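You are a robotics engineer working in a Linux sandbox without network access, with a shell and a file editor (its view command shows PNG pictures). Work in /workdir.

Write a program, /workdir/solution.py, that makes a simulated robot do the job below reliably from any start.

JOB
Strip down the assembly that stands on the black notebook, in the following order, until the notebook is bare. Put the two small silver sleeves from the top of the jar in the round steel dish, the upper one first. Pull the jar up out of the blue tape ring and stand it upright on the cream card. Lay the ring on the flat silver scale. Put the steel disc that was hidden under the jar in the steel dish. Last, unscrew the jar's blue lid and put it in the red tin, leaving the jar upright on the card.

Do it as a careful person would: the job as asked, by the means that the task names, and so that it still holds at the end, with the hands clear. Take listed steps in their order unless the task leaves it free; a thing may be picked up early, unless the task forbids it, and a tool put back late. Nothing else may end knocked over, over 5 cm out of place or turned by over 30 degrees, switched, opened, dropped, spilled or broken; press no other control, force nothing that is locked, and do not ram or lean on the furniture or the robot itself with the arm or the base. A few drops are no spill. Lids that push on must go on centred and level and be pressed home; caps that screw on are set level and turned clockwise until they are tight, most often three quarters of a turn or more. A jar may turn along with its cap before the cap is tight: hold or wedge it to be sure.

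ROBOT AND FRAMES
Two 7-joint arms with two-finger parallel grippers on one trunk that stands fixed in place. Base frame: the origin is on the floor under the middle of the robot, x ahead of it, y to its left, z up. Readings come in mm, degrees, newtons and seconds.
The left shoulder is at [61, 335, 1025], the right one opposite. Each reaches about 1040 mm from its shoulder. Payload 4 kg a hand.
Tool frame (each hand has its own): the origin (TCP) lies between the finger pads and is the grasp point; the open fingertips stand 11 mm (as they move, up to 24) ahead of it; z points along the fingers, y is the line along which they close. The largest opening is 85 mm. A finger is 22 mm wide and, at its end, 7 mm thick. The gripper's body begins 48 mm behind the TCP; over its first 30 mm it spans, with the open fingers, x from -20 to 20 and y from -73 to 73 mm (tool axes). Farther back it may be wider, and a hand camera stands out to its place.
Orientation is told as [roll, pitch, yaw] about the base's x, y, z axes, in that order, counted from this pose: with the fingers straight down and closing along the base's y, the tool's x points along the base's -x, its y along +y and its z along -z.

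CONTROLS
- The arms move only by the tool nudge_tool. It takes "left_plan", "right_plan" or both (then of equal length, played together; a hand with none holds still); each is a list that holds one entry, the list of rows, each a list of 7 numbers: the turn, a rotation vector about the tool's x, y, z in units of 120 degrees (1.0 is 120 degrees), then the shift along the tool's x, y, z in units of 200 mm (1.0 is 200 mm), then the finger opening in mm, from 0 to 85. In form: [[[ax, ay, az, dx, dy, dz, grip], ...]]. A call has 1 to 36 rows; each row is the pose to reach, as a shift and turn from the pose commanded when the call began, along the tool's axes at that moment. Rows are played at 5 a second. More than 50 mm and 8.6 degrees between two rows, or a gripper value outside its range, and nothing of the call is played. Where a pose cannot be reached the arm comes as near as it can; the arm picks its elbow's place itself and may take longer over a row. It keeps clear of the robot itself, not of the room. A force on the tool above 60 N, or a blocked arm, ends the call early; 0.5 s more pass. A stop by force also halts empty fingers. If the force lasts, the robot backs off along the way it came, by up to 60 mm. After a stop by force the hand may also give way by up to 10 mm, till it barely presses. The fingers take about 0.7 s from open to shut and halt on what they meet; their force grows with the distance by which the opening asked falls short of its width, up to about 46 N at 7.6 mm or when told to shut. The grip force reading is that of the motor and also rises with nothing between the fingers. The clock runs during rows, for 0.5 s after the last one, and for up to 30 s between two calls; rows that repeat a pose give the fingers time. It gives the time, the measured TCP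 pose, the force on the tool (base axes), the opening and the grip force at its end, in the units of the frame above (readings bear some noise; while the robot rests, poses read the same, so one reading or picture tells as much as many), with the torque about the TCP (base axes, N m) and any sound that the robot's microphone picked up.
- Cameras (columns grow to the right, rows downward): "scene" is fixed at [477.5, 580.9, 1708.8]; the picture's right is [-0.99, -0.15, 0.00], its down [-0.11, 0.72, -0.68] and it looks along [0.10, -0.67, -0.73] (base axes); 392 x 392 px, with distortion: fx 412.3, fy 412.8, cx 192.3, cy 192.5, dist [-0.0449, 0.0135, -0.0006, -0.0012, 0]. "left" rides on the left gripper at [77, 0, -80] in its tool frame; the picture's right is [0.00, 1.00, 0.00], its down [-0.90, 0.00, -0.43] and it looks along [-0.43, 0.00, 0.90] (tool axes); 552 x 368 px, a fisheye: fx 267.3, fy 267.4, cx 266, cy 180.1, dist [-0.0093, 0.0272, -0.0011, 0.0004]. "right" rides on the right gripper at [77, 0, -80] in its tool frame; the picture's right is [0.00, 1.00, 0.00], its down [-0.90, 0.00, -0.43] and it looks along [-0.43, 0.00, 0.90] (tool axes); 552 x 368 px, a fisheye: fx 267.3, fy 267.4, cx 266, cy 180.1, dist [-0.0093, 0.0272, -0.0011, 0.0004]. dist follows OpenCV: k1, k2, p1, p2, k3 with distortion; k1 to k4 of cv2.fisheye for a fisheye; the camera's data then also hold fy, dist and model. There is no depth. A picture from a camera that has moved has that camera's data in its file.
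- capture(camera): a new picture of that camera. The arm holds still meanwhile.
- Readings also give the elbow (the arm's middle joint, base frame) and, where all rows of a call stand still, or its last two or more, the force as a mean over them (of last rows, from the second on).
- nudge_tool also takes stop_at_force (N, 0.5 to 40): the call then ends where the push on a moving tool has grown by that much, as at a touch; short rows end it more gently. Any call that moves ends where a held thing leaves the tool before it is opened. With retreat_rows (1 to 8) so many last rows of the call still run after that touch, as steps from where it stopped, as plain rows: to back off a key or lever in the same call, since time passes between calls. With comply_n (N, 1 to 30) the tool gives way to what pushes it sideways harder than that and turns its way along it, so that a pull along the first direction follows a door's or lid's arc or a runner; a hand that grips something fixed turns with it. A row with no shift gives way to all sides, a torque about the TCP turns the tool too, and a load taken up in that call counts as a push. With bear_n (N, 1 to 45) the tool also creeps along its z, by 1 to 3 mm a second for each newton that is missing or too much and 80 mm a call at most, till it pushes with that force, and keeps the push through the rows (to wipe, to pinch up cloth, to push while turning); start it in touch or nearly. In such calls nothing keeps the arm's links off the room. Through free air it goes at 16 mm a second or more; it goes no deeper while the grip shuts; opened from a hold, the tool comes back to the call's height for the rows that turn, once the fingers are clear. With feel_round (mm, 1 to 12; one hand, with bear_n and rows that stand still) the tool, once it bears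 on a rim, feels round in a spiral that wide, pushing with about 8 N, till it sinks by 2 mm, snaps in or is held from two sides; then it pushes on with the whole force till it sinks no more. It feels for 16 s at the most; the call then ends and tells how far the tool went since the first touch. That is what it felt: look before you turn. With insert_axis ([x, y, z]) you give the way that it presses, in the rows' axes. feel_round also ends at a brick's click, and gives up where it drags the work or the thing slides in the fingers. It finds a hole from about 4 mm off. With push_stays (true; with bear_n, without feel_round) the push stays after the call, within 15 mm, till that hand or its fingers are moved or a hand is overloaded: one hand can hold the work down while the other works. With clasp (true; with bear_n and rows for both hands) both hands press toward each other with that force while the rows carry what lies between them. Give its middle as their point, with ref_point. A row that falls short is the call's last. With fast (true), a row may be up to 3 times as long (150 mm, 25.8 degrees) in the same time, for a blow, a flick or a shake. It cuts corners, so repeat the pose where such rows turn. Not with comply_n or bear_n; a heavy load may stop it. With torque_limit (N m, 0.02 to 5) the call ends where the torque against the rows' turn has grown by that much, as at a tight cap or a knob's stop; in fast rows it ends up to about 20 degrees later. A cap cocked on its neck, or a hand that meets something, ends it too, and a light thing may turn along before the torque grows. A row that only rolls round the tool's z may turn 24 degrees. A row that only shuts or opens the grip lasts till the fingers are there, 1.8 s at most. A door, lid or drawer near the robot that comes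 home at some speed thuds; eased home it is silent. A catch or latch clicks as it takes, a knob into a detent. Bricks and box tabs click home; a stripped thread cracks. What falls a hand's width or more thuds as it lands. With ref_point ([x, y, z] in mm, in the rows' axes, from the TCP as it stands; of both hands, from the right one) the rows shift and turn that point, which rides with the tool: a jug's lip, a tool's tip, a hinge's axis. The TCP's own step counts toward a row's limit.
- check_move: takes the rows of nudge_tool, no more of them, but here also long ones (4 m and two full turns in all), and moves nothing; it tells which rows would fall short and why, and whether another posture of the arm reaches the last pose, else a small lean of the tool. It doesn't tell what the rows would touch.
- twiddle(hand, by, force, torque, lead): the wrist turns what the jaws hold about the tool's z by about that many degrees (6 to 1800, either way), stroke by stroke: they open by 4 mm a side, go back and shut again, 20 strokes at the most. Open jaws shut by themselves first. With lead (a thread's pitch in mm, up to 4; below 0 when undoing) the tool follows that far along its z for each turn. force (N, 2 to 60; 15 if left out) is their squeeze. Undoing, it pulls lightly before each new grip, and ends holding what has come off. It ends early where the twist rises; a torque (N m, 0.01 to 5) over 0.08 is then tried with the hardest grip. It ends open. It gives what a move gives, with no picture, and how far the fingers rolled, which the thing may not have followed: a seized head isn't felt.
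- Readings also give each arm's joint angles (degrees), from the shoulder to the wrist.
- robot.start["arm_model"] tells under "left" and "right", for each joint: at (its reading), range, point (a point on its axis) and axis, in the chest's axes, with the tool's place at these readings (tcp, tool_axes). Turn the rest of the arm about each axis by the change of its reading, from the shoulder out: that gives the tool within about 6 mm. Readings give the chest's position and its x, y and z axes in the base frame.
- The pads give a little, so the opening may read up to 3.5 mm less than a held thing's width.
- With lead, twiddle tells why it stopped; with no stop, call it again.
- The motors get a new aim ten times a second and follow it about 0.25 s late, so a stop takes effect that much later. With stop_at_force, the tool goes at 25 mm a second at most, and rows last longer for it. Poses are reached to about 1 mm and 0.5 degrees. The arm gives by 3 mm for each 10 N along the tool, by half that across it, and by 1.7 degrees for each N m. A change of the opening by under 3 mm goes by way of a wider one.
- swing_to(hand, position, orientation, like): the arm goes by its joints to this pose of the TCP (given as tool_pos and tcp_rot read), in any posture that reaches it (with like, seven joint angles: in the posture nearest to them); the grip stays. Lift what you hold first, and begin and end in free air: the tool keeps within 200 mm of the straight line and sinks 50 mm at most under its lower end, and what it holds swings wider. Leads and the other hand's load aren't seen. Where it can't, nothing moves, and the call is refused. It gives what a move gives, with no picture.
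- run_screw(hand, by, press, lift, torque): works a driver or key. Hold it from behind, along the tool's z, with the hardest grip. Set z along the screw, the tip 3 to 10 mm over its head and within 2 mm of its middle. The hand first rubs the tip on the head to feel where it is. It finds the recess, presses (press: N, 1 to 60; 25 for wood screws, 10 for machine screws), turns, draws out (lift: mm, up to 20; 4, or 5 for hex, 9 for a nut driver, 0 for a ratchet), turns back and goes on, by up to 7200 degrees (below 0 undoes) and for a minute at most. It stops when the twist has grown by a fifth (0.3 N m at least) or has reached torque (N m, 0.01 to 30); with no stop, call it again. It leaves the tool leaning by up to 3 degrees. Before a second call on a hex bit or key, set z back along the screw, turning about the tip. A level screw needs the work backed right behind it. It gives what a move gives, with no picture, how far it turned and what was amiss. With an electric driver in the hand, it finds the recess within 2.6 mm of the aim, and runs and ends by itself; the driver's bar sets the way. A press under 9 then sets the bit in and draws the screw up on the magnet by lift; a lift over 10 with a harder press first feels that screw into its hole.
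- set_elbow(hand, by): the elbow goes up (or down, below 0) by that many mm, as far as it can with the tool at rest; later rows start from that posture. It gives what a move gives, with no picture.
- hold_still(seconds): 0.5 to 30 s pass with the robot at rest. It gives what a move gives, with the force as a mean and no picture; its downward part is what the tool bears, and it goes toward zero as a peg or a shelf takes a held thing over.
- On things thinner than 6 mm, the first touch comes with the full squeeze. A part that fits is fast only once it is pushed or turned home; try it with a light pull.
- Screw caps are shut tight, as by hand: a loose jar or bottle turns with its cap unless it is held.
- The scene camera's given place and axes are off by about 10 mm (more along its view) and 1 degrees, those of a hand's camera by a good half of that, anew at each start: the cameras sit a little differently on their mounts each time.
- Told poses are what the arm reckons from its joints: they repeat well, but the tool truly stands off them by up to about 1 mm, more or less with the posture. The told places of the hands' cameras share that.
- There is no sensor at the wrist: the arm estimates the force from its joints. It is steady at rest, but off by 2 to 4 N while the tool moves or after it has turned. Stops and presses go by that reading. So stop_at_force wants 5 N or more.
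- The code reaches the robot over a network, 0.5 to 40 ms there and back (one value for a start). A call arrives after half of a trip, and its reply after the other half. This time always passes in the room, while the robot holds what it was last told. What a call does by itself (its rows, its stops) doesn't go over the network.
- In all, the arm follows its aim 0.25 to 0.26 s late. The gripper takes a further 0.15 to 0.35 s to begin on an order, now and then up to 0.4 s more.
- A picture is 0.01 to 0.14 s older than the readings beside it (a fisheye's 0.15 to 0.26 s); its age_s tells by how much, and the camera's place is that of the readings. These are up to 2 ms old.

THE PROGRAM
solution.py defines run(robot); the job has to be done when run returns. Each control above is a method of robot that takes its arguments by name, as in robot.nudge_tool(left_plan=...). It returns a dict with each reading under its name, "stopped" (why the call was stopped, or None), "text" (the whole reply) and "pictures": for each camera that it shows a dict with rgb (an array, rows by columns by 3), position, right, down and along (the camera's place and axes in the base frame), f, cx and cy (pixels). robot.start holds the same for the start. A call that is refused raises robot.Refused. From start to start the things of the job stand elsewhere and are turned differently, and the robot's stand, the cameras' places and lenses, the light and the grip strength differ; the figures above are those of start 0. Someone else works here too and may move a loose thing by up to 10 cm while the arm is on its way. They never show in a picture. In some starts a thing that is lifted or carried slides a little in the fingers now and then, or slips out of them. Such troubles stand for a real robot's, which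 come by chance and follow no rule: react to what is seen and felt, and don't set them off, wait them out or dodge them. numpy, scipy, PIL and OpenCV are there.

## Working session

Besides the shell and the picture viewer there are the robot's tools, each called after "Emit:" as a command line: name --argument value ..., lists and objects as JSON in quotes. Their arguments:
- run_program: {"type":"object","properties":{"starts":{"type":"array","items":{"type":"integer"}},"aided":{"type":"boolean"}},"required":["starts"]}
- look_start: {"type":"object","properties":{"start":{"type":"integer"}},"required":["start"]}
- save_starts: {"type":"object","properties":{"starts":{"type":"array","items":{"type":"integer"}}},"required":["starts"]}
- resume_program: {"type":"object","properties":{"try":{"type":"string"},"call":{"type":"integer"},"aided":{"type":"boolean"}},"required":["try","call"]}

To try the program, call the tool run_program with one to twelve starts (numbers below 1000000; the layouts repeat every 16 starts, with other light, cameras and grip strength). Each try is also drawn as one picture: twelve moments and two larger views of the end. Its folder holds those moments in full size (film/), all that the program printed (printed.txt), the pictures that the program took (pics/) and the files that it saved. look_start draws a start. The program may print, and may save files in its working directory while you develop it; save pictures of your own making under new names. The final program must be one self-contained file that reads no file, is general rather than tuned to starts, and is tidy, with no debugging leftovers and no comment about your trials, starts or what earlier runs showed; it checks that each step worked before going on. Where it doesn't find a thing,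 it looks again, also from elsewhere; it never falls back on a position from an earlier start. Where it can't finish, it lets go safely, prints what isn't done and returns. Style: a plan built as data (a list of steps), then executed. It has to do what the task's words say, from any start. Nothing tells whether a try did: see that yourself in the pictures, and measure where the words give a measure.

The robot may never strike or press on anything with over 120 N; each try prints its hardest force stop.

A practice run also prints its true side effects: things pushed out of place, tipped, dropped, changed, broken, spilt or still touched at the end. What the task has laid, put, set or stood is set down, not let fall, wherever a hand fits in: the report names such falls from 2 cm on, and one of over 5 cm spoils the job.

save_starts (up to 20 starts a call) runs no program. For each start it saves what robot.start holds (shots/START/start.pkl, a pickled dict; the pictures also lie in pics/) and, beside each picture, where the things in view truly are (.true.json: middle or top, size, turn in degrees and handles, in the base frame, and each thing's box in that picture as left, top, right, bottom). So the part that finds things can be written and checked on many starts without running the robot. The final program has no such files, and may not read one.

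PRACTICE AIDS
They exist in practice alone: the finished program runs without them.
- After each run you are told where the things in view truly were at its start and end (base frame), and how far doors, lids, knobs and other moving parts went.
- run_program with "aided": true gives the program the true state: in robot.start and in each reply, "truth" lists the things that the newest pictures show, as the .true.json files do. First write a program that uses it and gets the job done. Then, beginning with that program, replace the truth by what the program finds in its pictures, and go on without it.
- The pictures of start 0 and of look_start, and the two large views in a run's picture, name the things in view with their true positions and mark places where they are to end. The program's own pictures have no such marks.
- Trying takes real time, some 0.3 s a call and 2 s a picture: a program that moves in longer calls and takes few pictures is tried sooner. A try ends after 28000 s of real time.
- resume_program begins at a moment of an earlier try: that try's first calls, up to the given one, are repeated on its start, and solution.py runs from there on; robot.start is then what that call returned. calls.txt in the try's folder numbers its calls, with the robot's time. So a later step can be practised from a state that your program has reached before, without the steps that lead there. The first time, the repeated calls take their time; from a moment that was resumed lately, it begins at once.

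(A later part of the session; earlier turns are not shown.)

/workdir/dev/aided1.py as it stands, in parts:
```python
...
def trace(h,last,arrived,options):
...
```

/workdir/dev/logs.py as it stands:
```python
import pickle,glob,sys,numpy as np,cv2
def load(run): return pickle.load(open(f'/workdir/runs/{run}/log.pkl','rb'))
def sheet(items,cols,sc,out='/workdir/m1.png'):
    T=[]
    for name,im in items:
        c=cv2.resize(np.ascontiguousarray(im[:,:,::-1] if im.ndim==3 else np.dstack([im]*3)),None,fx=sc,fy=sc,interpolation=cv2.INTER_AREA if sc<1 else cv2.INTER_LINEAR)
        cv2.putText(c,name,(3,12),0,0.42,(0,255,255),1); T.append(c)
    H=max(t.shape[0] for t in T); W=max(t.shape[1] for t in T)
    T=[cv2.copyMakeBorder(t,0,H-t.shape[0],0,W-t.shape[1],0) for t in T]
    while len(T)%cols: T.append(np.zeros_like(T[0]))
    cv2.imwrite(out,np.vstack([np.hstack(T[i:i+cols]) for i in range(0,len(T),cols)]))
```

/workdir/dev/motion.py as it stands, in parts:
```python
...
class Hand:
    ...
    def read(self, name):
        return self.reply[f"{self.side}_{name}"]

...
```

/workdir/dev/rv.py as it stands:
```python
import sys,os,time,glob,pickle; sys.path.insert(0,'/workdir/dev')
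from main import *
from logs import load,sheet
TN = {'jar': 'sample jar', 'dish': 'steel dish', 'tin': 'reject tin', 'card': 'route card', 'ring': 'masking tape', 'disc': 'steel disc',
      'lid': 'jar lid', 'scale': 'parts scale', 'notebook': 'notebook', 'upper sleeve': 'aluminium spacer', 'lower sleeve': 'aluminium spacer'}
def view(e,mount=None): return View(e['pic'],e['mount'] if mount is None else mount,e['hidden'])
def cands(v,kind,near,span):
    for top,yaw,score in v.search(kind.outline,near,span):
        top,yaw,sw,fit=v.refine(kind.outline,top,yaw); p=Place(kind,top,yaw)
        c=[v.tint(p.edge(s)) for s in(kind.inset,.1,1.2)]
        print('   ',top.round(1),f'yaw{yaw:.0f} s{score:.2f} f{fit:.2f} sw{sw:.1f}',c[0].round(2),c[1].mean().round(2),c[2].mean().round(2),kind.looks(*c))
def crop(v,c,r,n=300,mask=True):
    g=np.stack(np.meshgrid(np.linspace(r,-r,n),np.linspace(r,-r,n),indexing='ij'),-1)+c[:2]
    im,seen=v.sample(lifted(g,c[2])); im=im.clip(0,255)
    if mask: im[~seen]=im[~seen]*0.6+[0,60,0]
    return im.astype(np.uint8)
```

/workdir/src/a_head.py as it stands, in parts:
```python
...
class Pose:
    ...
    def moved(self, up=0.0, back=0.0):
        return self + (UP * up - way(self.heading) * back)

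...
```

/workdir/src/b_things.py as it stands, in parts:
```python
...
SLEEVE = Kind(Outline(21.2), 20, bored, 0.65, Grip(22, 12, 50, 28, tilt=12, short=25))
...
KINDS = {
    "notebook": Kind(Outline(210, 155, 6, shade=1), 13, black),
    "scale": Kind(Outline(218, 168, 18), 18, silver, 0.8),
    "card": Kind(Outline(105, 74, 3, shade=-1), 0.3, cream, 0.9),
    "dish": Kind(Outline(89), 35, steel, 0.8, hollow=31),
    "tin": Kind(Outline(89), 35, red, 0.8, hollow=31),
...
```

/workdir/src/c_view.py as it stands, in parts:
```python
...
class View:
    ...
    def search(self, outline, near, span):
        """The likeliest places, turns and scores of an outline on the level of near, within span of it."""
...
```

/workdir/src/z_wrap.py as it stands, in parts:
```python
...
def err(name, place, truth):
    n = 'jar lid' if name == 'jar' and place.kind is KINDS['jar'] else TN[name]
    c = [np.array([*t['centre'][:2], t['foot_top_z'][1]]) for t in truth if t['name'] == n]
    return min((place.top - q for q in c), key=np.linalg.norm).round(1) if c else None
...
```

Emit:
run_program --starts '[53,59,60,51,56,55]' --aided true

```text
start 53: the program ran to its end; ended at 376 s after 229 calls; force stops 0; side effects: none; picture: runs/013_start53/film.png
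truly, at the start (base frame, mm): aluminium spacer middle [670.0, 175.0, 1046.0], turned -90.0 degrees; steel dish middle [813.0, 540.0, 918.0], turned 148.0 degrees; aluminium spacer middle [670.0, 175.0, 1026.0], turned -90.0 degrees; sample jar middle [670.0, 175.0, 969.0], turned -90.0 degrees; route card middle [542.0, 4.0, 900.0], turned 108.0 degrees; masking tape middle [670.0, 175.0, 925.0], turned -90.0 degrees; parts scale pan top [688.0, -185.0, 918.0], turned -90.0 degrees; steel disc middle [670.0, 175.0, 919.0], turned -90.0 degrees; reject tin middle [723.0, -5.0, 918.0], turned 5.0 degrees; parts scale tare button middle [584.0, -240.0, 919.0], slid to -0.0 (shut 0.0, open 2.0); parts scale middle [670.0, -185.0, 909.0], turned -90.0 degrees
truly, at the end (base frame, mm): aluminium spacer middle [795.0, 517.0, 914.0], turned -54.0 degrees; steel dish middle [811.0, 537.0, 918.0], turned 148.0 degrees; aluminium spacer middle [784.0, 539.0, 914.0], turned -23.0 degrees; sample jar middle [546.0, 4.0, 944.0], turned -97.0 degrees; route card middle [542.0, 4.0, 900.0], turned 108.0 degrees; masking tape middle [685.0, -184.0, 930.0], turned -120.0 degrees; parts scale pan top [688.0, -185.0, 918.0], turned -90.0 degrees; steel disc middle [821.0, 540.0, 910.0], turned -56.0 degrees; reject tin middle [723.0, -6.0, 918.0], turned 5.0 degrees; parts scale tare button middle [584.0, -240.0, 919.0], slid to -0.0 (shut 0.0, open 2.0); orange switch cable middle [913.0, -454.0, 1069.0]; parts scale middle [670.0, -185.0, 909.0], turned -90.0 degrees; notebook middle [670.0, 175.0, 906.0], turned -90.0 degrees; start button middle [795.0, -662.0, 962.0], slid to -0.0 (shut 0.0, open 4.0); vee block middle [790.0, 675.0, 914.0], turned -90.0 degrees; focus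 button middle [795.0, -720.0, 962.0], slid to -0.0 (shut 0.0, open 4.0)
truly, parts that move: parts scale tare button slides from 0 (shut) to 2 (open) mm: -0 at the start, -0 to -0 on the way, -0 at the end; start button slides from 0 (shut) to 4 (open) mm: -0 at the start, -0 to -0 on the way, -0 at the end; focus button slides from 0 (shut) to 4 (open) mm: -0 at the start, -0 to -0 on the way, -0 at the end; laser switch turns from 0 (shut) to 90 (open) degrees: 90 at the start, 90 to 90 on the way, 90 at the end
The job is done.

start 59: the program ran to its end; ended at 376 s after 227 calls; force stops 0; side effects: none; picture: runs/013_start59/film.png
truly, at the start (base frame, mm): aluminium spacer middle [672.0, 150.0, 1046.0], turned -90.0 degrees; steel dish middle [851.0, 203.0, 918.0], turned -113.0 degrees; aluminium spacer middle [672.0, 150.0, 1026.0], turned -90.0 degrees; sample jar middle [672.0, 150.0, 969.0], turned -90.0 degrees; route card middle [608.0, -16.0, 900.0], turned -165.0 degrees; masking tape middle [672.0, 150.0, 925.0], turned -90.0 degrees; parts scale pan top [690.0, -210.0, 918.0], turned -90.0 degrees; steel disc middle [672.0, 150.0, 919.0], turned -90.0 degrees; reject tin middle [842.0, 42.0, 918.0], turned 12.0 degrees; jar lid middle [672.0, 150.0, 1009.0], turned -90.0 degrees; notebook middle [672.0, 150.0, 906.0], turned -90.0 degrees; parts scale tare button middle [586.0, -265.0, 919.0], slid to -0.0 (shut 0.0, open 2.0); parts scale middle [672.0, -210.0, 909.0], turned -90.0 degrees
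truly, at the end (base frame, mm): aluminium spacer middle [830.0, 224.0, 914.0], turned -81.0 degrees; steel dish middle [848.0, 206.0, 918.0], turned -113.0 degrees; aluminium spacer middle [822.0, 201.0, 914.0], turned -119.0 degrees; sample jar middle [608.0, -16.0, 944.0], turned -99.0 degrees; route card middle [608.0, -16.0, 900.0], turned -165.0 degrees; masking tape middle [686.0, -209.0, 930.0], turned -121.0 degrees; parts scale pan top [690.0, -210.0, 918.0], turned -90.0 degrees; steel disc middle [860.0, 202.0, 910.0], turned -92.0 degrees; reject tin middle [842.0, 42.0, 918.0], turned 12.0 degrees; parts scale tare button middle [586.0, -265.0, 919.0], slid to -0.0 (shut 0.0, open 2.0); parts scale middle [672.0, -210.0, 909.0], turned -90.0 degrees; notebook middle [672.0, 150.0, 906.0], turned -90.0 degrees; orange switch cable middle [963.0, -454.0, 1069.0]; start button middle [845.0, -662.0, 962.0], slid to -0.0 (shut 0.0, open 4.0); focus button middle [845.0, -720.0, 962.0], slid to -0.0 (shut 0.0, open 4.0)
truly, parts that move: parts scale tare button slides from 0 (shut) to 2 (open) mm: -0 at the start, -0 to -0 on the way, -0 at the end; start button slides from 0 (shut) to 4 (open) mm: -0 at the start, -0 to -0 on the way, -0 at the end; focus button slides from 0 (shut) to 4 (open) mm: -0 at the start, -0 to -0 on the way, -0 at the end
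The job is done.

start 60: the program ran to its end; ended at 428 s after 247 calls; force stops 0; side effects: none; picture: runs/013_start60/film.png
truly, at the start (base frame, mm): aluminium spacer middle [611.0, 100.0, 1046.0], turned -90.0 degrees; steel dish middle [614.0, 406.0, 918.0], turned -73.0 degrees; aluminium spacer middle [611.0, 100.0, 1026.0], turned -90.0 degrees; sample jar middle [611.0, 100.0, 969.0], turned -90.0 degrees; route card middle [764.0, -55.0, 900.0], turned 172.0 degrees; masking tape middle [611.0, 100.0, 925.0], turned -90.0 degrees; parts scale pan top [629.0, -260.0, 918.0], turned -90.0 degrees; steel disc middle [611.0, 100.0, 919.0], turned -90.0 degrees; reject tin middle [799.0, -222.0, 918.0], turned 79.0 degrees; jar lid middle [611.0, 100.0, 1009.0], turned -90.0 degrees; notebook middle [611.0, 100.0, 906.0], turned -90.0 degrees; parts scale tare button middle [525.0, -315.0, 919.0], slid to -0.0 (shut 0.0, open 2.0); parts scale middle [611.0, -260.0, 909.0], turned -90.0 degrees
truly, at the end (base frame, mm): aluminium spacer middle [591.0, 389.0, 914.0], turned -66.0 degrees; steel dish middle [612.0, 404.0, 918.0], turned -73.0 degrees; aluminium spacer middle [588.0, 414.0, 914.0], turned -32.0 degrees; sample jar middle [762.0, -56.0, 944.0], turned -106.0 degrees; route card middle [764.0, -55.0, 900.0], turned 172.0 degrees; masking tape middle [625.0, -259.0, 930.0], turned -125.0 degrees; parts scale pan top [629.0, -260.0, 918.0], turned -90.0 degrees; steel disc middle [624.0, 405.0, 910.0], turned -61.0 degrees; reject tin middle [798.0, -221.0, 918.0], turned 79.0 degrees; parts scale tare button middle [525.0, -315.0, 919.0], slid to -0.0 (shut 0.0, open 2.0); parts scale middle [611.0, -260.0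, 909.0], turned -90.0 degrees; vee block middle [731.0, 600.0, 914.0], turned -90.0 degrees; orange switch cable middle [913.0, -504.0, 1069.0]; jar lid middle [797.0, -222.0, 911.0], turned -153.0 degrees; notebook middle [611.0, 100.0, 906.0], turned -90.0 degrees; sample stand middle [841.0, 600.0, 912.0], turned -90.0 degrees
truly, parts that move: parts scale tare button slides from 0 (shut) to 2 (open) mm: -0 at the start, -0 to -0 on the way, -0 at the end; start button slides from 0 (shut) to 4 (open) mm: -0 at the start, -0 to -0 on the way, -0 at the end
The job is done.

start 51: the program ran to its end; ended at 383 s after 168 calls; force stops 0; side effects: none; picture: runs/013_start51/film.png
truly, at the start (base frame, mm): aluminium spacer middle [670.0, 11.0, 1046.0], turned -90.0 degrees; steel dish middle [779.0, 303.0, 918.0], turned -29.0 degrees; aluminium spacer middle [670.0, 11.0, 1026.0], turned -90.0 degrees; sample jar middle [670.0, 11.0, 969.0], turned -90.0 degrees; route card middle [643.0, -136.0, 900.0], turned -11.0 degrees; masking tape middle [670.0, 11.0, 925.0], turned -90.0 degrees; parts scale pan top [688.0, -349.0, 918.0], turned -90.0 degrees; steel disc middle [670.0, 11.0, 919.0], turned -90.0 degrees; reject tin middle [788.0, -153.0, 918.0], turned 121.0 degrees; jar lid middle [670.0, 11.0, 1009.0], turned -90.0 degrees; notebook middle [670.0, 11.0, 906.0], turned -90.0 degrees
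truly, at the end (base frame, mm): aluminium spacer middle [670.0, 11.0, 1046.0], turned -90.0 degrees; steel dish middle [779.0, 303.0, 918.0], turned -29.0 degrees; aluminium spacer middle [670.0, 11.0, 1026.0], turned -90.0 degrees; sample jar middle [670.0, 11.0, 969.0], turned -90.0 degrees; route card middle [643.0, -136.0, 900.0], turned -11.0 degrees; masking tape middle [670.0, 11.0, 925.0], turned -90.0 degrees; parts scale pan top [688.0, -349.0, 918.0], turned -90.0 degrees; steel disc middle [670.0, 11.0, 919.0], turned -90.0 degrees; reject tin middle [788.0, -153.0, 918.0], turned 121.0 degrees; parts scale tare button middle [584.0, -404.0, 919.0], slid to -0.0 (shut 0.0, open 2.0); parts scale middle [670.0, -349.0, 909.0], turned -90.0 degrees; vee block middle [790.0, 511.0, 914.0], turned -90.0 degrees; orange switch cable middle [913.0, -554.0, 1069.0]; aluminium tag middle [775.0, 611.0, 901.0], turned -93.0 degrees; sample stand middle [900.0, 511.0, 912.0], turned -90.0 degrees; aluminium tag middle [830.0, 611.0, 901.0], turned -89.0 degrees
truly, parts that move: parts scale tare button slides from 0 (shut) to 2 (open) mm: -0 at the start, -0 to -0 on the way, -0 at the end; start button slides from 0 (shut) to 4 (open) mm: -0 at the start, -0 to -0 on the way, -0 at the end; focus button slides from 0 (shut) to 4 (open) mm: -0 at the start, -0 to -0 on the way, -0 at the end
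While trying to find the things: the right camera does not show the assembly
While trying to find the things: cannot find the scale
While trying to find the things: cannot find the scale
While trying to find the things: cannot find the scale
Not done: find the things; put the upper sleeve in the dish; slide the upper sleeve aside; put the lower sleeve in the dish; slide the lower sleeve aside; stand the jar on the card; lay the ring on the scale; put the disc in the dish; unscrew the lid; put the lid in the tin; leave the jar upright on the card

start 56: the program ran to its end; ended at 377 s after 229 calls; force stops 0; side effects: none; picture: runs/013_start56/film.png
truly, at the start (base frame, mm): aluminium spacer middle [604.0, 100.0, 1046.0], turned -90.0 degrees; steel dish middle [781.0, 427.0, 918.0], turned 28.0 degrees; aluminium spacer middle [604.0, 100.0, 1026.0], turned -90.0 degrees; sample jar middle [604.0, 100.0, 969.0], turned -90.0 degrees; route card middle [564.0, -68.0, 900.0], turned 34.0 degrees; masking tape middle [604.0, 100.0, 925.0], turned -90.0 degrees; parts scale pan top [622.0, -260.0, 918.0], turned -90.0 degrees; steel disc middle [604.0, 100.0, 919.0], turned -90.0 degrees; reject tin middle [731.0, -48.0, 918.0], turned -164.0 degrees; jar lid middle [604.0, 100.0, 1009.0], turned -90.0 degrees; parts scale tare button middle [518.0, -315.0, 919.0], slid to -0.0 (shut 0.0, open 2.0); parts scale middle [604.0, -260.0, 909.0], turned -90.0 degrees; notebook middle [604.0, 100.0, 906.0], turned -90.0 degrees
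truly, at the end (base frame, mm): aluminium spacer middle [758.0, 408.0, 914.0], turned -59.0 degrees; steel dish middle [777.0, 426.0, 918.0], turned 29.0 degrees; aluminium spacer middle [752.0, 432.0, 914.0], turned -21.0 degrees; sample jar middle [564.0, -72.0, 944.0], turned -95.0 degrees; route card middle [565.0, -68.0, 900.0], turned 35.0 degrees; masking tape middle [618.0, -259.0, 930.0], turned -124.0 degrees; parts scale pan top [622.0, -260.0, 918.0], turned -90.0 degrees; steel disc middle [788.0, 430.0, 910.0], turned -50.0 degrees; reject tin middle [731.0, -49.0, 918.0], turned -164.0 degrees; parts scale tare button middle [518.0, -315.0, 919.0], slid to -0.0 (shut 0.0, open 2.0); parts scale middle [604.0, -260.0, 909.0], turned -90.0 degrees; vee block middle [724.0, 600.0, 914.0], turned -90.0 degrees; orange switch cable middle [913.0, -504.0, 1069.0]; notebook middle [604.0, 100.0, 906.0], turned -90.0 degrees; sample stand middle [834.0, 600.0, 912.0], turned -90.0 degrees; aluminium tag middle [709.0, 700.0, 901.0], turned -93.0 degrees
truly, parts that move: parts scale tare button slides from 0 (shut) to 2 (open) mm: -0 at the start, -0 to -0 on the way, -0 at the end; start button slides from 0 (shut) to 4 (open) mm: -0 at the start, -0 to -0 on the way, -0 at the end
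The job is done.

start 55: the program ran to its end; ended at 379 s after 227 calls; force stops 0; side effects: none; picture: runs/013_start55/film.png
truly, at the start (base frame, mm): aluminium spacer middle [651.0, 150.0, 1046.0], turned -90.0 degrees; steel dish middle [696.0, 390.0, 918.0], turned -137.0 degrees; aluminium spacer middle [651.0, 150.0, 1026.0], turned -90.0 degrees; sample jar middle [651.0, 150.0, 969.0], turned -90.0 degrees; route card middle [612.0, -7.0, 900.0], turned -58.0 degrees; masking tape middle [651.0, 150.0, 925.0], turned -90.0 degrees; parts scale pan top [669.0, -210.0, 918.0], turned -90.0 degrees; steel disc middle [651.0, 150.0, 919.0], turned -90.0 degrees; reject tin middle [823.0, 49.0, 918.0], turned -90.0 degrees; jar lid middle [651.0, 150.0, 1009.0], turned -90.0 degrees; parts scale tare button middle [565.0, -265.0, 919.0], slid to -0.0 (shut 0.0, open 2.0); parts scale middle [651.0, -210.0, 909.0], turned -90.0 degrees; notebook middle [651.0, 150.0, 906.0], turned -90.0 degrees
truly, at the end (base frame, mm): aluminium spacer middle [673.0, 373.0, 914.0], turned -67.0 degrees; steel dish middle [694.0, 388.0, 918.0], turned -137.0 degrees; aluminium spacer middle [670.0, 397.0, 914.0], turned -34.0 degrees; sample jar middle [610.0, -7.0, 944.0], turned -100.0 degrees; route card middle [612.0, -7.0, 900.0], turned -58.0 degrees; masking tape middle [665.0, -208.0, 930.0], turned -123.0 degrees; parts scale pan top [669.0, -210.0, 918.0], turned -90.0 degrees; steel disc middle [707.0, 390.0, 910.0], turned -66.0 degrees; reject tin middle [823.0, 49.0, 918.0], turned -90.0 degrees; parts scale tare button middle [565.0, -265.0, 919.0], slid to -0.0 (shut 0.0, open 2.0); parts scale middle [651.0, -210.0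, 909.0], turned -90.0 degrees; notebook middle [651.0, 150.0, 906.0], turned -90.0 degrees; orange switch cable middle [963.0, -454.0, 1069.0]; vee block middle [771.0, 650.0, 914.0], turned -90.0 degrees; start button middle [845.0, -662.0, 962.0], slid to -0.0 (shut 0.0, open 4.0); sample stand middle [881.0, 650.0, 912.0], turned -90.0 degrees
truly, parts that move: parts scale tare button slides from 0 (shut) to 2 (open) mm: -0 at the start, -0 to -0 on the way, -0 at the end; start button slides from 0 (shut) to 4 (open) mm: -0 at the start, -0 to -0 on the way, -0 at the end; focus button slides from 0 (shut) to 4 (open) mm: -0 at the start, -0 to -0 on the way, -0 at the end
The job is done.
```

```bash
cd /workdir && cat > dev/su.py <<'EOF'
import sys,re,glob,numpy as np
for d in sorted(sum((glob.glob(f'/workdir/runs/{a}*') for a in sys.argv[1:]),[])):
    try: L=open(d+'/trace.txt').read().split('\n')
    except Exception: continue
    low=[];big=[];odd=[];lw=[];mt=[];lid=''
    for l in L:
        m=re.search(r'SIGHT (\d+) ([a-z ]+) (\[.*?\]) q([\d.]+) moved([\d.]+) err(.*)',l)
        if m:
            n=m[2].replace(' sleeve',''); 
            if float(m[4])<0.6: low.append(f'{n}#{m[1]}:{m[4]}')
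            if m[6]!='None':
                e=np.array(m[6].strip('[]').split(),float)
                if np.hypot(*e[:2])>2.2 or abs(e[2])>2: big.append(f'{n}#{m[1]}:{e.tolist()}')
            if float(m[5])>5: odd.append(f'moved {n}#{m[1]}:{m[5]}')
            if n=='lid': lid=f'lid q{m[4]} {m[6]}'
        elif 'LOWER' in l: lw.append(l.split()[-1])
        elif 'MOUNT' in l: mt.append(l.split(']',1)[1].strip())
        elif re.search('NONE|SEEK|SOUGHT|TROUBLE|SHORT|TEXT|MOVED|CRASH',l): odd.append(re.sub(r'\s+',' ',l.strip())[:230])
    print('==',d.split('/')[-1],*mt,'| lower',*lw,'|',lid)
    if low: print('   low',*low[:14])
    if big: print('   big',*big[:10])
    for o in odd[:14]: print('   ',o)
EOF
python3 dev/su.py 013; python3 - <<'EOF'
import sys; sys.path.insert(0,'/workdir/dev')
from rv import *
L=load('013_start51')
sheet([(f'{i} {e["side"]}',e['pic']['rgb']) for i,e in enumerate(L[:24]) if i in(0,1,3,5,7,8,9,10,11,12,13,15)],4,0.8)
EOF
```

```text
== 013_start51 | lower | 
    121.1 TROUBLE Trouble('the right camera does not show the assembly')
    208.6 TROUBLE Trouble('cannot find the scale')
    294.8 TROUBLE Trouble('cannot find the scale')
    377.4 TROUBLE Trouble('cannot find the scale')
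== 013_start53 0.34 [6, 6, 6, 8] 0.28 [8, 8, 8, 8] | lower -0.5 -0.3 0.2 7.0 0.2 | lid q0.97 [ 0.7 -0.7  0. ]
   low dish#19:0.57 dish#23:0.57 dish#32:0.58
   big dish#17:[1.6, -1.9, 0.0]
    225.4 SIGHT 28 scale NONE
    225.4 SEEK scale
    228.9 SOUGHT scale [ 671. -186.2 918. ] 0.74
    271.8 SIGHT 33 lower sleeve NONE
    271.8 SIGHT 33 disc NONE
== 013_start55 0.12 [5, 6, 8, 7] 0.12 [6, 8, 8, 7] | lower -0.2 -0.7 0.6 0.3 0.3 | lid q0.97 [-0.9 -0.6  0. ]
   low dish#18:0.57 dish#19:0.46 dish#22:0.49 dish#23:0.55 scale#28:0.57 dish#31:0.56 lower#32:0.55
    moved ring#29:5.3
== 013_start56 0.31 [8, 7, 7, 7] 0.12 [6, 8, 8, 7] | lower 0.1 -0.4 -0.2 2.3 -0.3 | lid q0.96 [ 0.5 -0.3  0. ]
   low dish#18:0.49 dish#19:0.57 dish#21:0.59 dish#22:0.56 dish#23:0.59 jar#24:0.59 dish#33:0.50 dish#34:0.58
   big scale#29:[-30.0, -25.1, 0.0]
    moved scale#29:39.8
    moved scale#30:40.0
    moved disc#32:5.5
== 013_start59 0.23 [6, 7, 8, 7] 0.19 [7, 8, 8, 8] | lower 0.4 -0.7 0.4 0.8 0.2 | lid q0.98 [ 0.3 -0.7  0. ]
   low disc#32:0.56
   big dish#31:[2.6, -0.1, 0.0]
== 013_start60 0.16 [5, 7, 7, 7] 0.13 [6, 7, 3, 8] | lower -0.4 -0.5 0.5 0.7 0.5 | lid q0.93 [-0.6 -0.5  0. ]
   low dish#19:0.51 dish#31:0.58 dish#32:0.54 upper#32:0.59
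   big dish#23:[1.4, -1.8, 0.0]
```

View /workdir/m1.png

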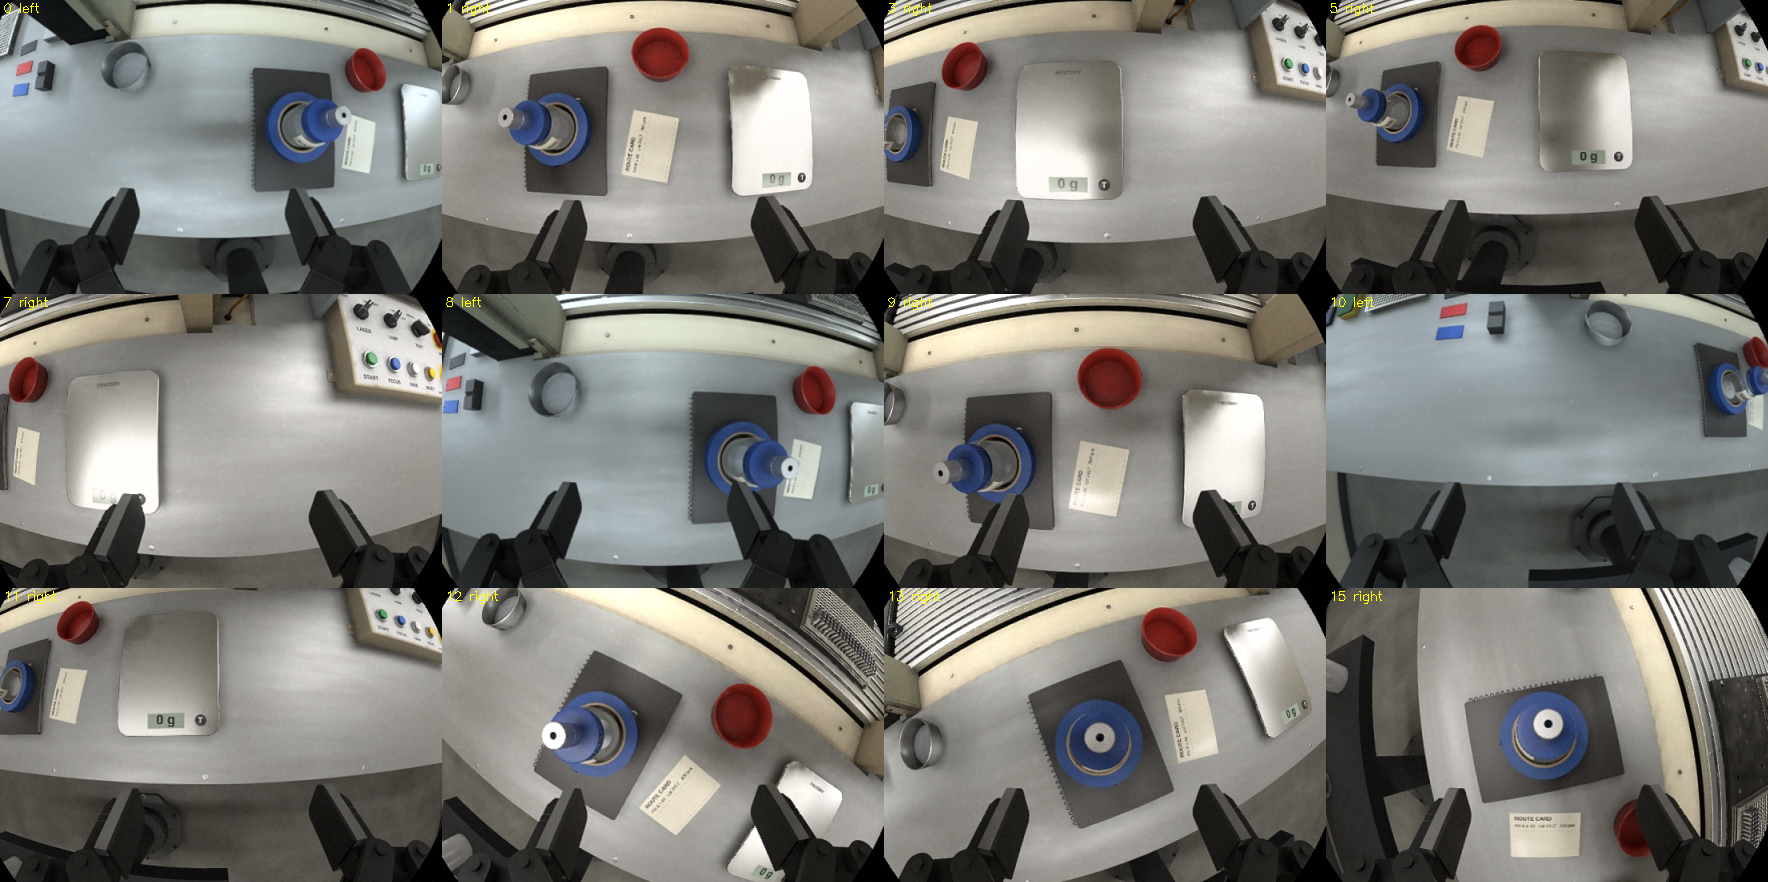

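```bash
cd /workdir && python3 - <<'EOF'
import sys; sys.path.insert(0,'/workdir/dev')
from rv import *
L=load('013_start51')
for i in(1,3,5):
    print(i); cands(view(L[i]),KINDS['scale'],np.array([670,-349,918.]),25)
import itertools
for i in(12,13,14,15):
    print(i); v=view(L[i]); s0=v.search; v.search=lambda *a: itertools.islice(s0(*a),1); cands(v,KINDS['ring'],np.array([670,11,938.]),35); cands(v,SLEEVE,np.array([670,11,1056.]),35)
it=[]
for r,i,name,rr in(('013_start56',29,'scale',170),('013_start53',28,'scale',150),('013_start53',33,'disc',60),('013_start59',31,'dish',60),('013_start55',19,'dish',60),('013_start56',33,'dish',60)):
    e=load(r)[i]; v=view(e); b=[s[1] for s in e['sights'] if s[0]==name][0]; print(r,i,name); s0=v.search; v.search=lambda *a: itertools.islice(s0(*a),2); cands(v,KINDS[name],b,45 if name=='scale' else 12); it.append((f'{r} {i} {name}',crop(v,b,rr,380)))
sheet(it,3,1)
EOF
grep -B6 -A4 "LOWER 7" runs/013_start53/trace.txt | cut -c1-210
```

```text
1
    [ 669.7 -366.1  918. ] yaw1 s0.66 f0.91 sw5.1 [1.28 1.28 1.31] 1.35 0.71 True
    [ 639.4 -346.5  918. ] yaw90 s0.41 f0.34 sw0.0 [1.22 1.22 1.25] 1.34 0.87 True
    [ 697.2 -340.   918. ] yaw3 s0.24 f0.15 sw-1.0 [1.02 1.01 1.03] 1.35 0.81 True
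3
    [ 664.6 -352.2  918. ] yaw1 s0.65 f0.36 sw3.4 [0.76 0.75 0.75] 1.08 0.83 True
    [ 697.6 -373.6  918. ] yaw91 s0.27 f0.27 sw0.2 [0.88 0.88 0.89] 0.85 0.87 True
    [ 698.1 -331.   918. ] yaw91 s0.26 f0.27 sw-0.6 [0.71 0.71 0.71] 0.95 0.85 True
5
    [ 669.2 -358.4  918. ] yaw1 s0.67 f0.44 sw4.2 [0.69 0.69 0.66] 0.86 0.88 False
12
    [656.7  19.5 938. ] yaw-0 s0.48 f0.27 sw-0.7 [0.48 0.56 0.83] 0.39 0.59 True
    [ 664.8   11.6 1056. ] yaw-0 s0.96 f1.00 sw1.1 [1.41 1.43 1.51] 0.24 0.61 True
13
    [664.3   6.6 938. ] yaw0 s0.43 f0.27 sw2.5 [0.28 0.38 0.63] 0.82 0.35 True
    [ 663.5    6.5 1056. ] yaw-0 s0.84 f1.00 sw1.4 [0.9  0.89 0.89] 0.04 0.35 True
14
    [6.685e+02 8.000e-01 9.380e+02] yaw0 s0.51 f0.26 sw2.0 [0.33 0.45 0.75] 0.46 0.34 True
    [ 671.7    4.2 1056. ] yaw-0 s0.84 f1.00 sw1.4 [1.03 1.03 1.05] 0.14 0.49 True
15
    [677.8  20.9 938. ] yaw0 s0.44 f0.23 sw-1.2 [0.4  0.45 0.59] 1.35 0.54 True
    [ 677.6    7.8 1056. ] yaw-0 s0.95 f1.00 sw1.1 [1.28 1.28 1.31] 0.15 0.51 True
013_start56 29 scale
    [ 601.6 -257.   918. ] yaw-0 s0.78 f0.36 sw2.2 [1.03 1.03 1.02] 0.79 0.82 True
    [ 574.1 -234.3  918. ] yaw90 s0.54 f0.42 sw-0.1 [0.99 0.99 0.99] 0.7 0.91 True
013_start53 28 scale
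    [ 671.6 -185.7  918. ] yaw1 s0.75 f0.82 sw0.1 [0.69 0.69 0.67] 0.0 0.74 False
    [ 646.4 -210.9  918. ] yaw91 s0.43 f0.36 sw0.1 [1.04 1.04 1.04] 0.0 0.99 True
013_start53 33 disc
    [821.8 539.1 916. ] yaw0 s0.71 f0.84 sw-0.7 [0.53 0.54 0.55] 0.6 0.37 False
    [818.3 547.7 916. ] yaw0 s0.32 f0.23 sw0.2 [0.53 0.53 0.54] 0.72 0.4 False
013_start59 31 dish
    [849.6 204.9 935. ] yaw-0 s0.87 f0.54 sw-1.1 [0.32 0.33 0.36] 1.21 0.85 True
    [838.4 194.  935. ] yaw-0 s0.36 f0.09 sw0.1 [0.69 0.7  0.75] 0.95 0.72 True
013_start55 19 dish
    [696.5 388.4 935. ] yaw-0 s0.74 f0.31 sw-0.2 [0.43 0.44 0.47] 0.78 0.78 True
    [707.6 381.  935. ] yaw-0 s0.29 f0.22 sw-0.3 [0.72 0.72 0.72] 0.79 0.78 True
013_start56 33 dish
    [776.6 426.1 935. ] yaw0 s0.77 f0.37 sw-0.4 [0.39 0.4  0.4 ] 1.04 0.87 True
    [765.8 437.2 935. ] yaw-0 s0.27 f0.11 sw0.1 [0.91 0.91 0.92] 0.91 0.65 True
 225.4 SEEK scale
 227.8 #138 r n6 [ 632.6 -185.3 1120. ] h0 t22 o0 -> [632.9, -185.7, 1119.4] F[-1.5, 0.5, -2.2] w17.6 q[37, 24, 32, 70, -10, 67, -7] 
 228.9 SOUGHT scale [ 671.  -186.2  918. ] 0.74
 231.7 #141 r n8 [ 669.1 -141.9  961.2] h13 t22 o0 -> [669.3, -141.6, 960.6] F[-2.2, 1.5, -1.6] w17.6 q[32, 35, 24, 81, -18, 45, 9] 
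 232.4 #142 r n1 [ 669.1 -141.9  955.2] h13 t22 o0 -> [669.3, -141.7, 954.4] F[2.7, -2.4, -0.6] w17.6 q[32, 35, 24, 82, -18, 44, 9] 
 235.2 #144 r n19 [ 669.1 -141.9  927.2] h13 t22 o0 -> [669.3, -141.8, 954.1] F[-1.4, 1.2, 0.4] w17.6 q[32, 35, 24, 82, -18, 44, 10] touch stopped in row 5 (right hand): the force on the tool changed by as much
 235.2 LOWER 7.0
 236.1 #145 r n2 [ 669.3 -141.8  954.2] h13 t22 o30 -> [669.0, -142.0, 953.9] F[-0.9, 0.1, 1.0] w30.4 q[32, 35, 24, 82, -19, 44, 10] 
 237.2 #146 r n3 [ 669.3 -141.8  971.8] h13 t22 o30 -> [669.1, -141.7, 971.7] F[-3.1, 0.2, -1.5] w30.4 q[32, 34, 24, 80, -18, 46, 9] 
 238.3 #147 r n3 [ 669.3 -141.8  996.8] h13 t22 o30 -> [669.1, -142.0, 996.9] F[-2.0, 1.4, -0.1] w30.4 q[32, 33, 25, 78, -17, 50, 8] 
 240.0 #148 r n6 [ 656.3 -193.7 1092.1] h13 t25 o85 -> [656.4, -193.5, 1091.9] F[-3.0, -0.6, -0.6] w84.8 q[28, 24, 25, 74, -15, 60, 11] 
```

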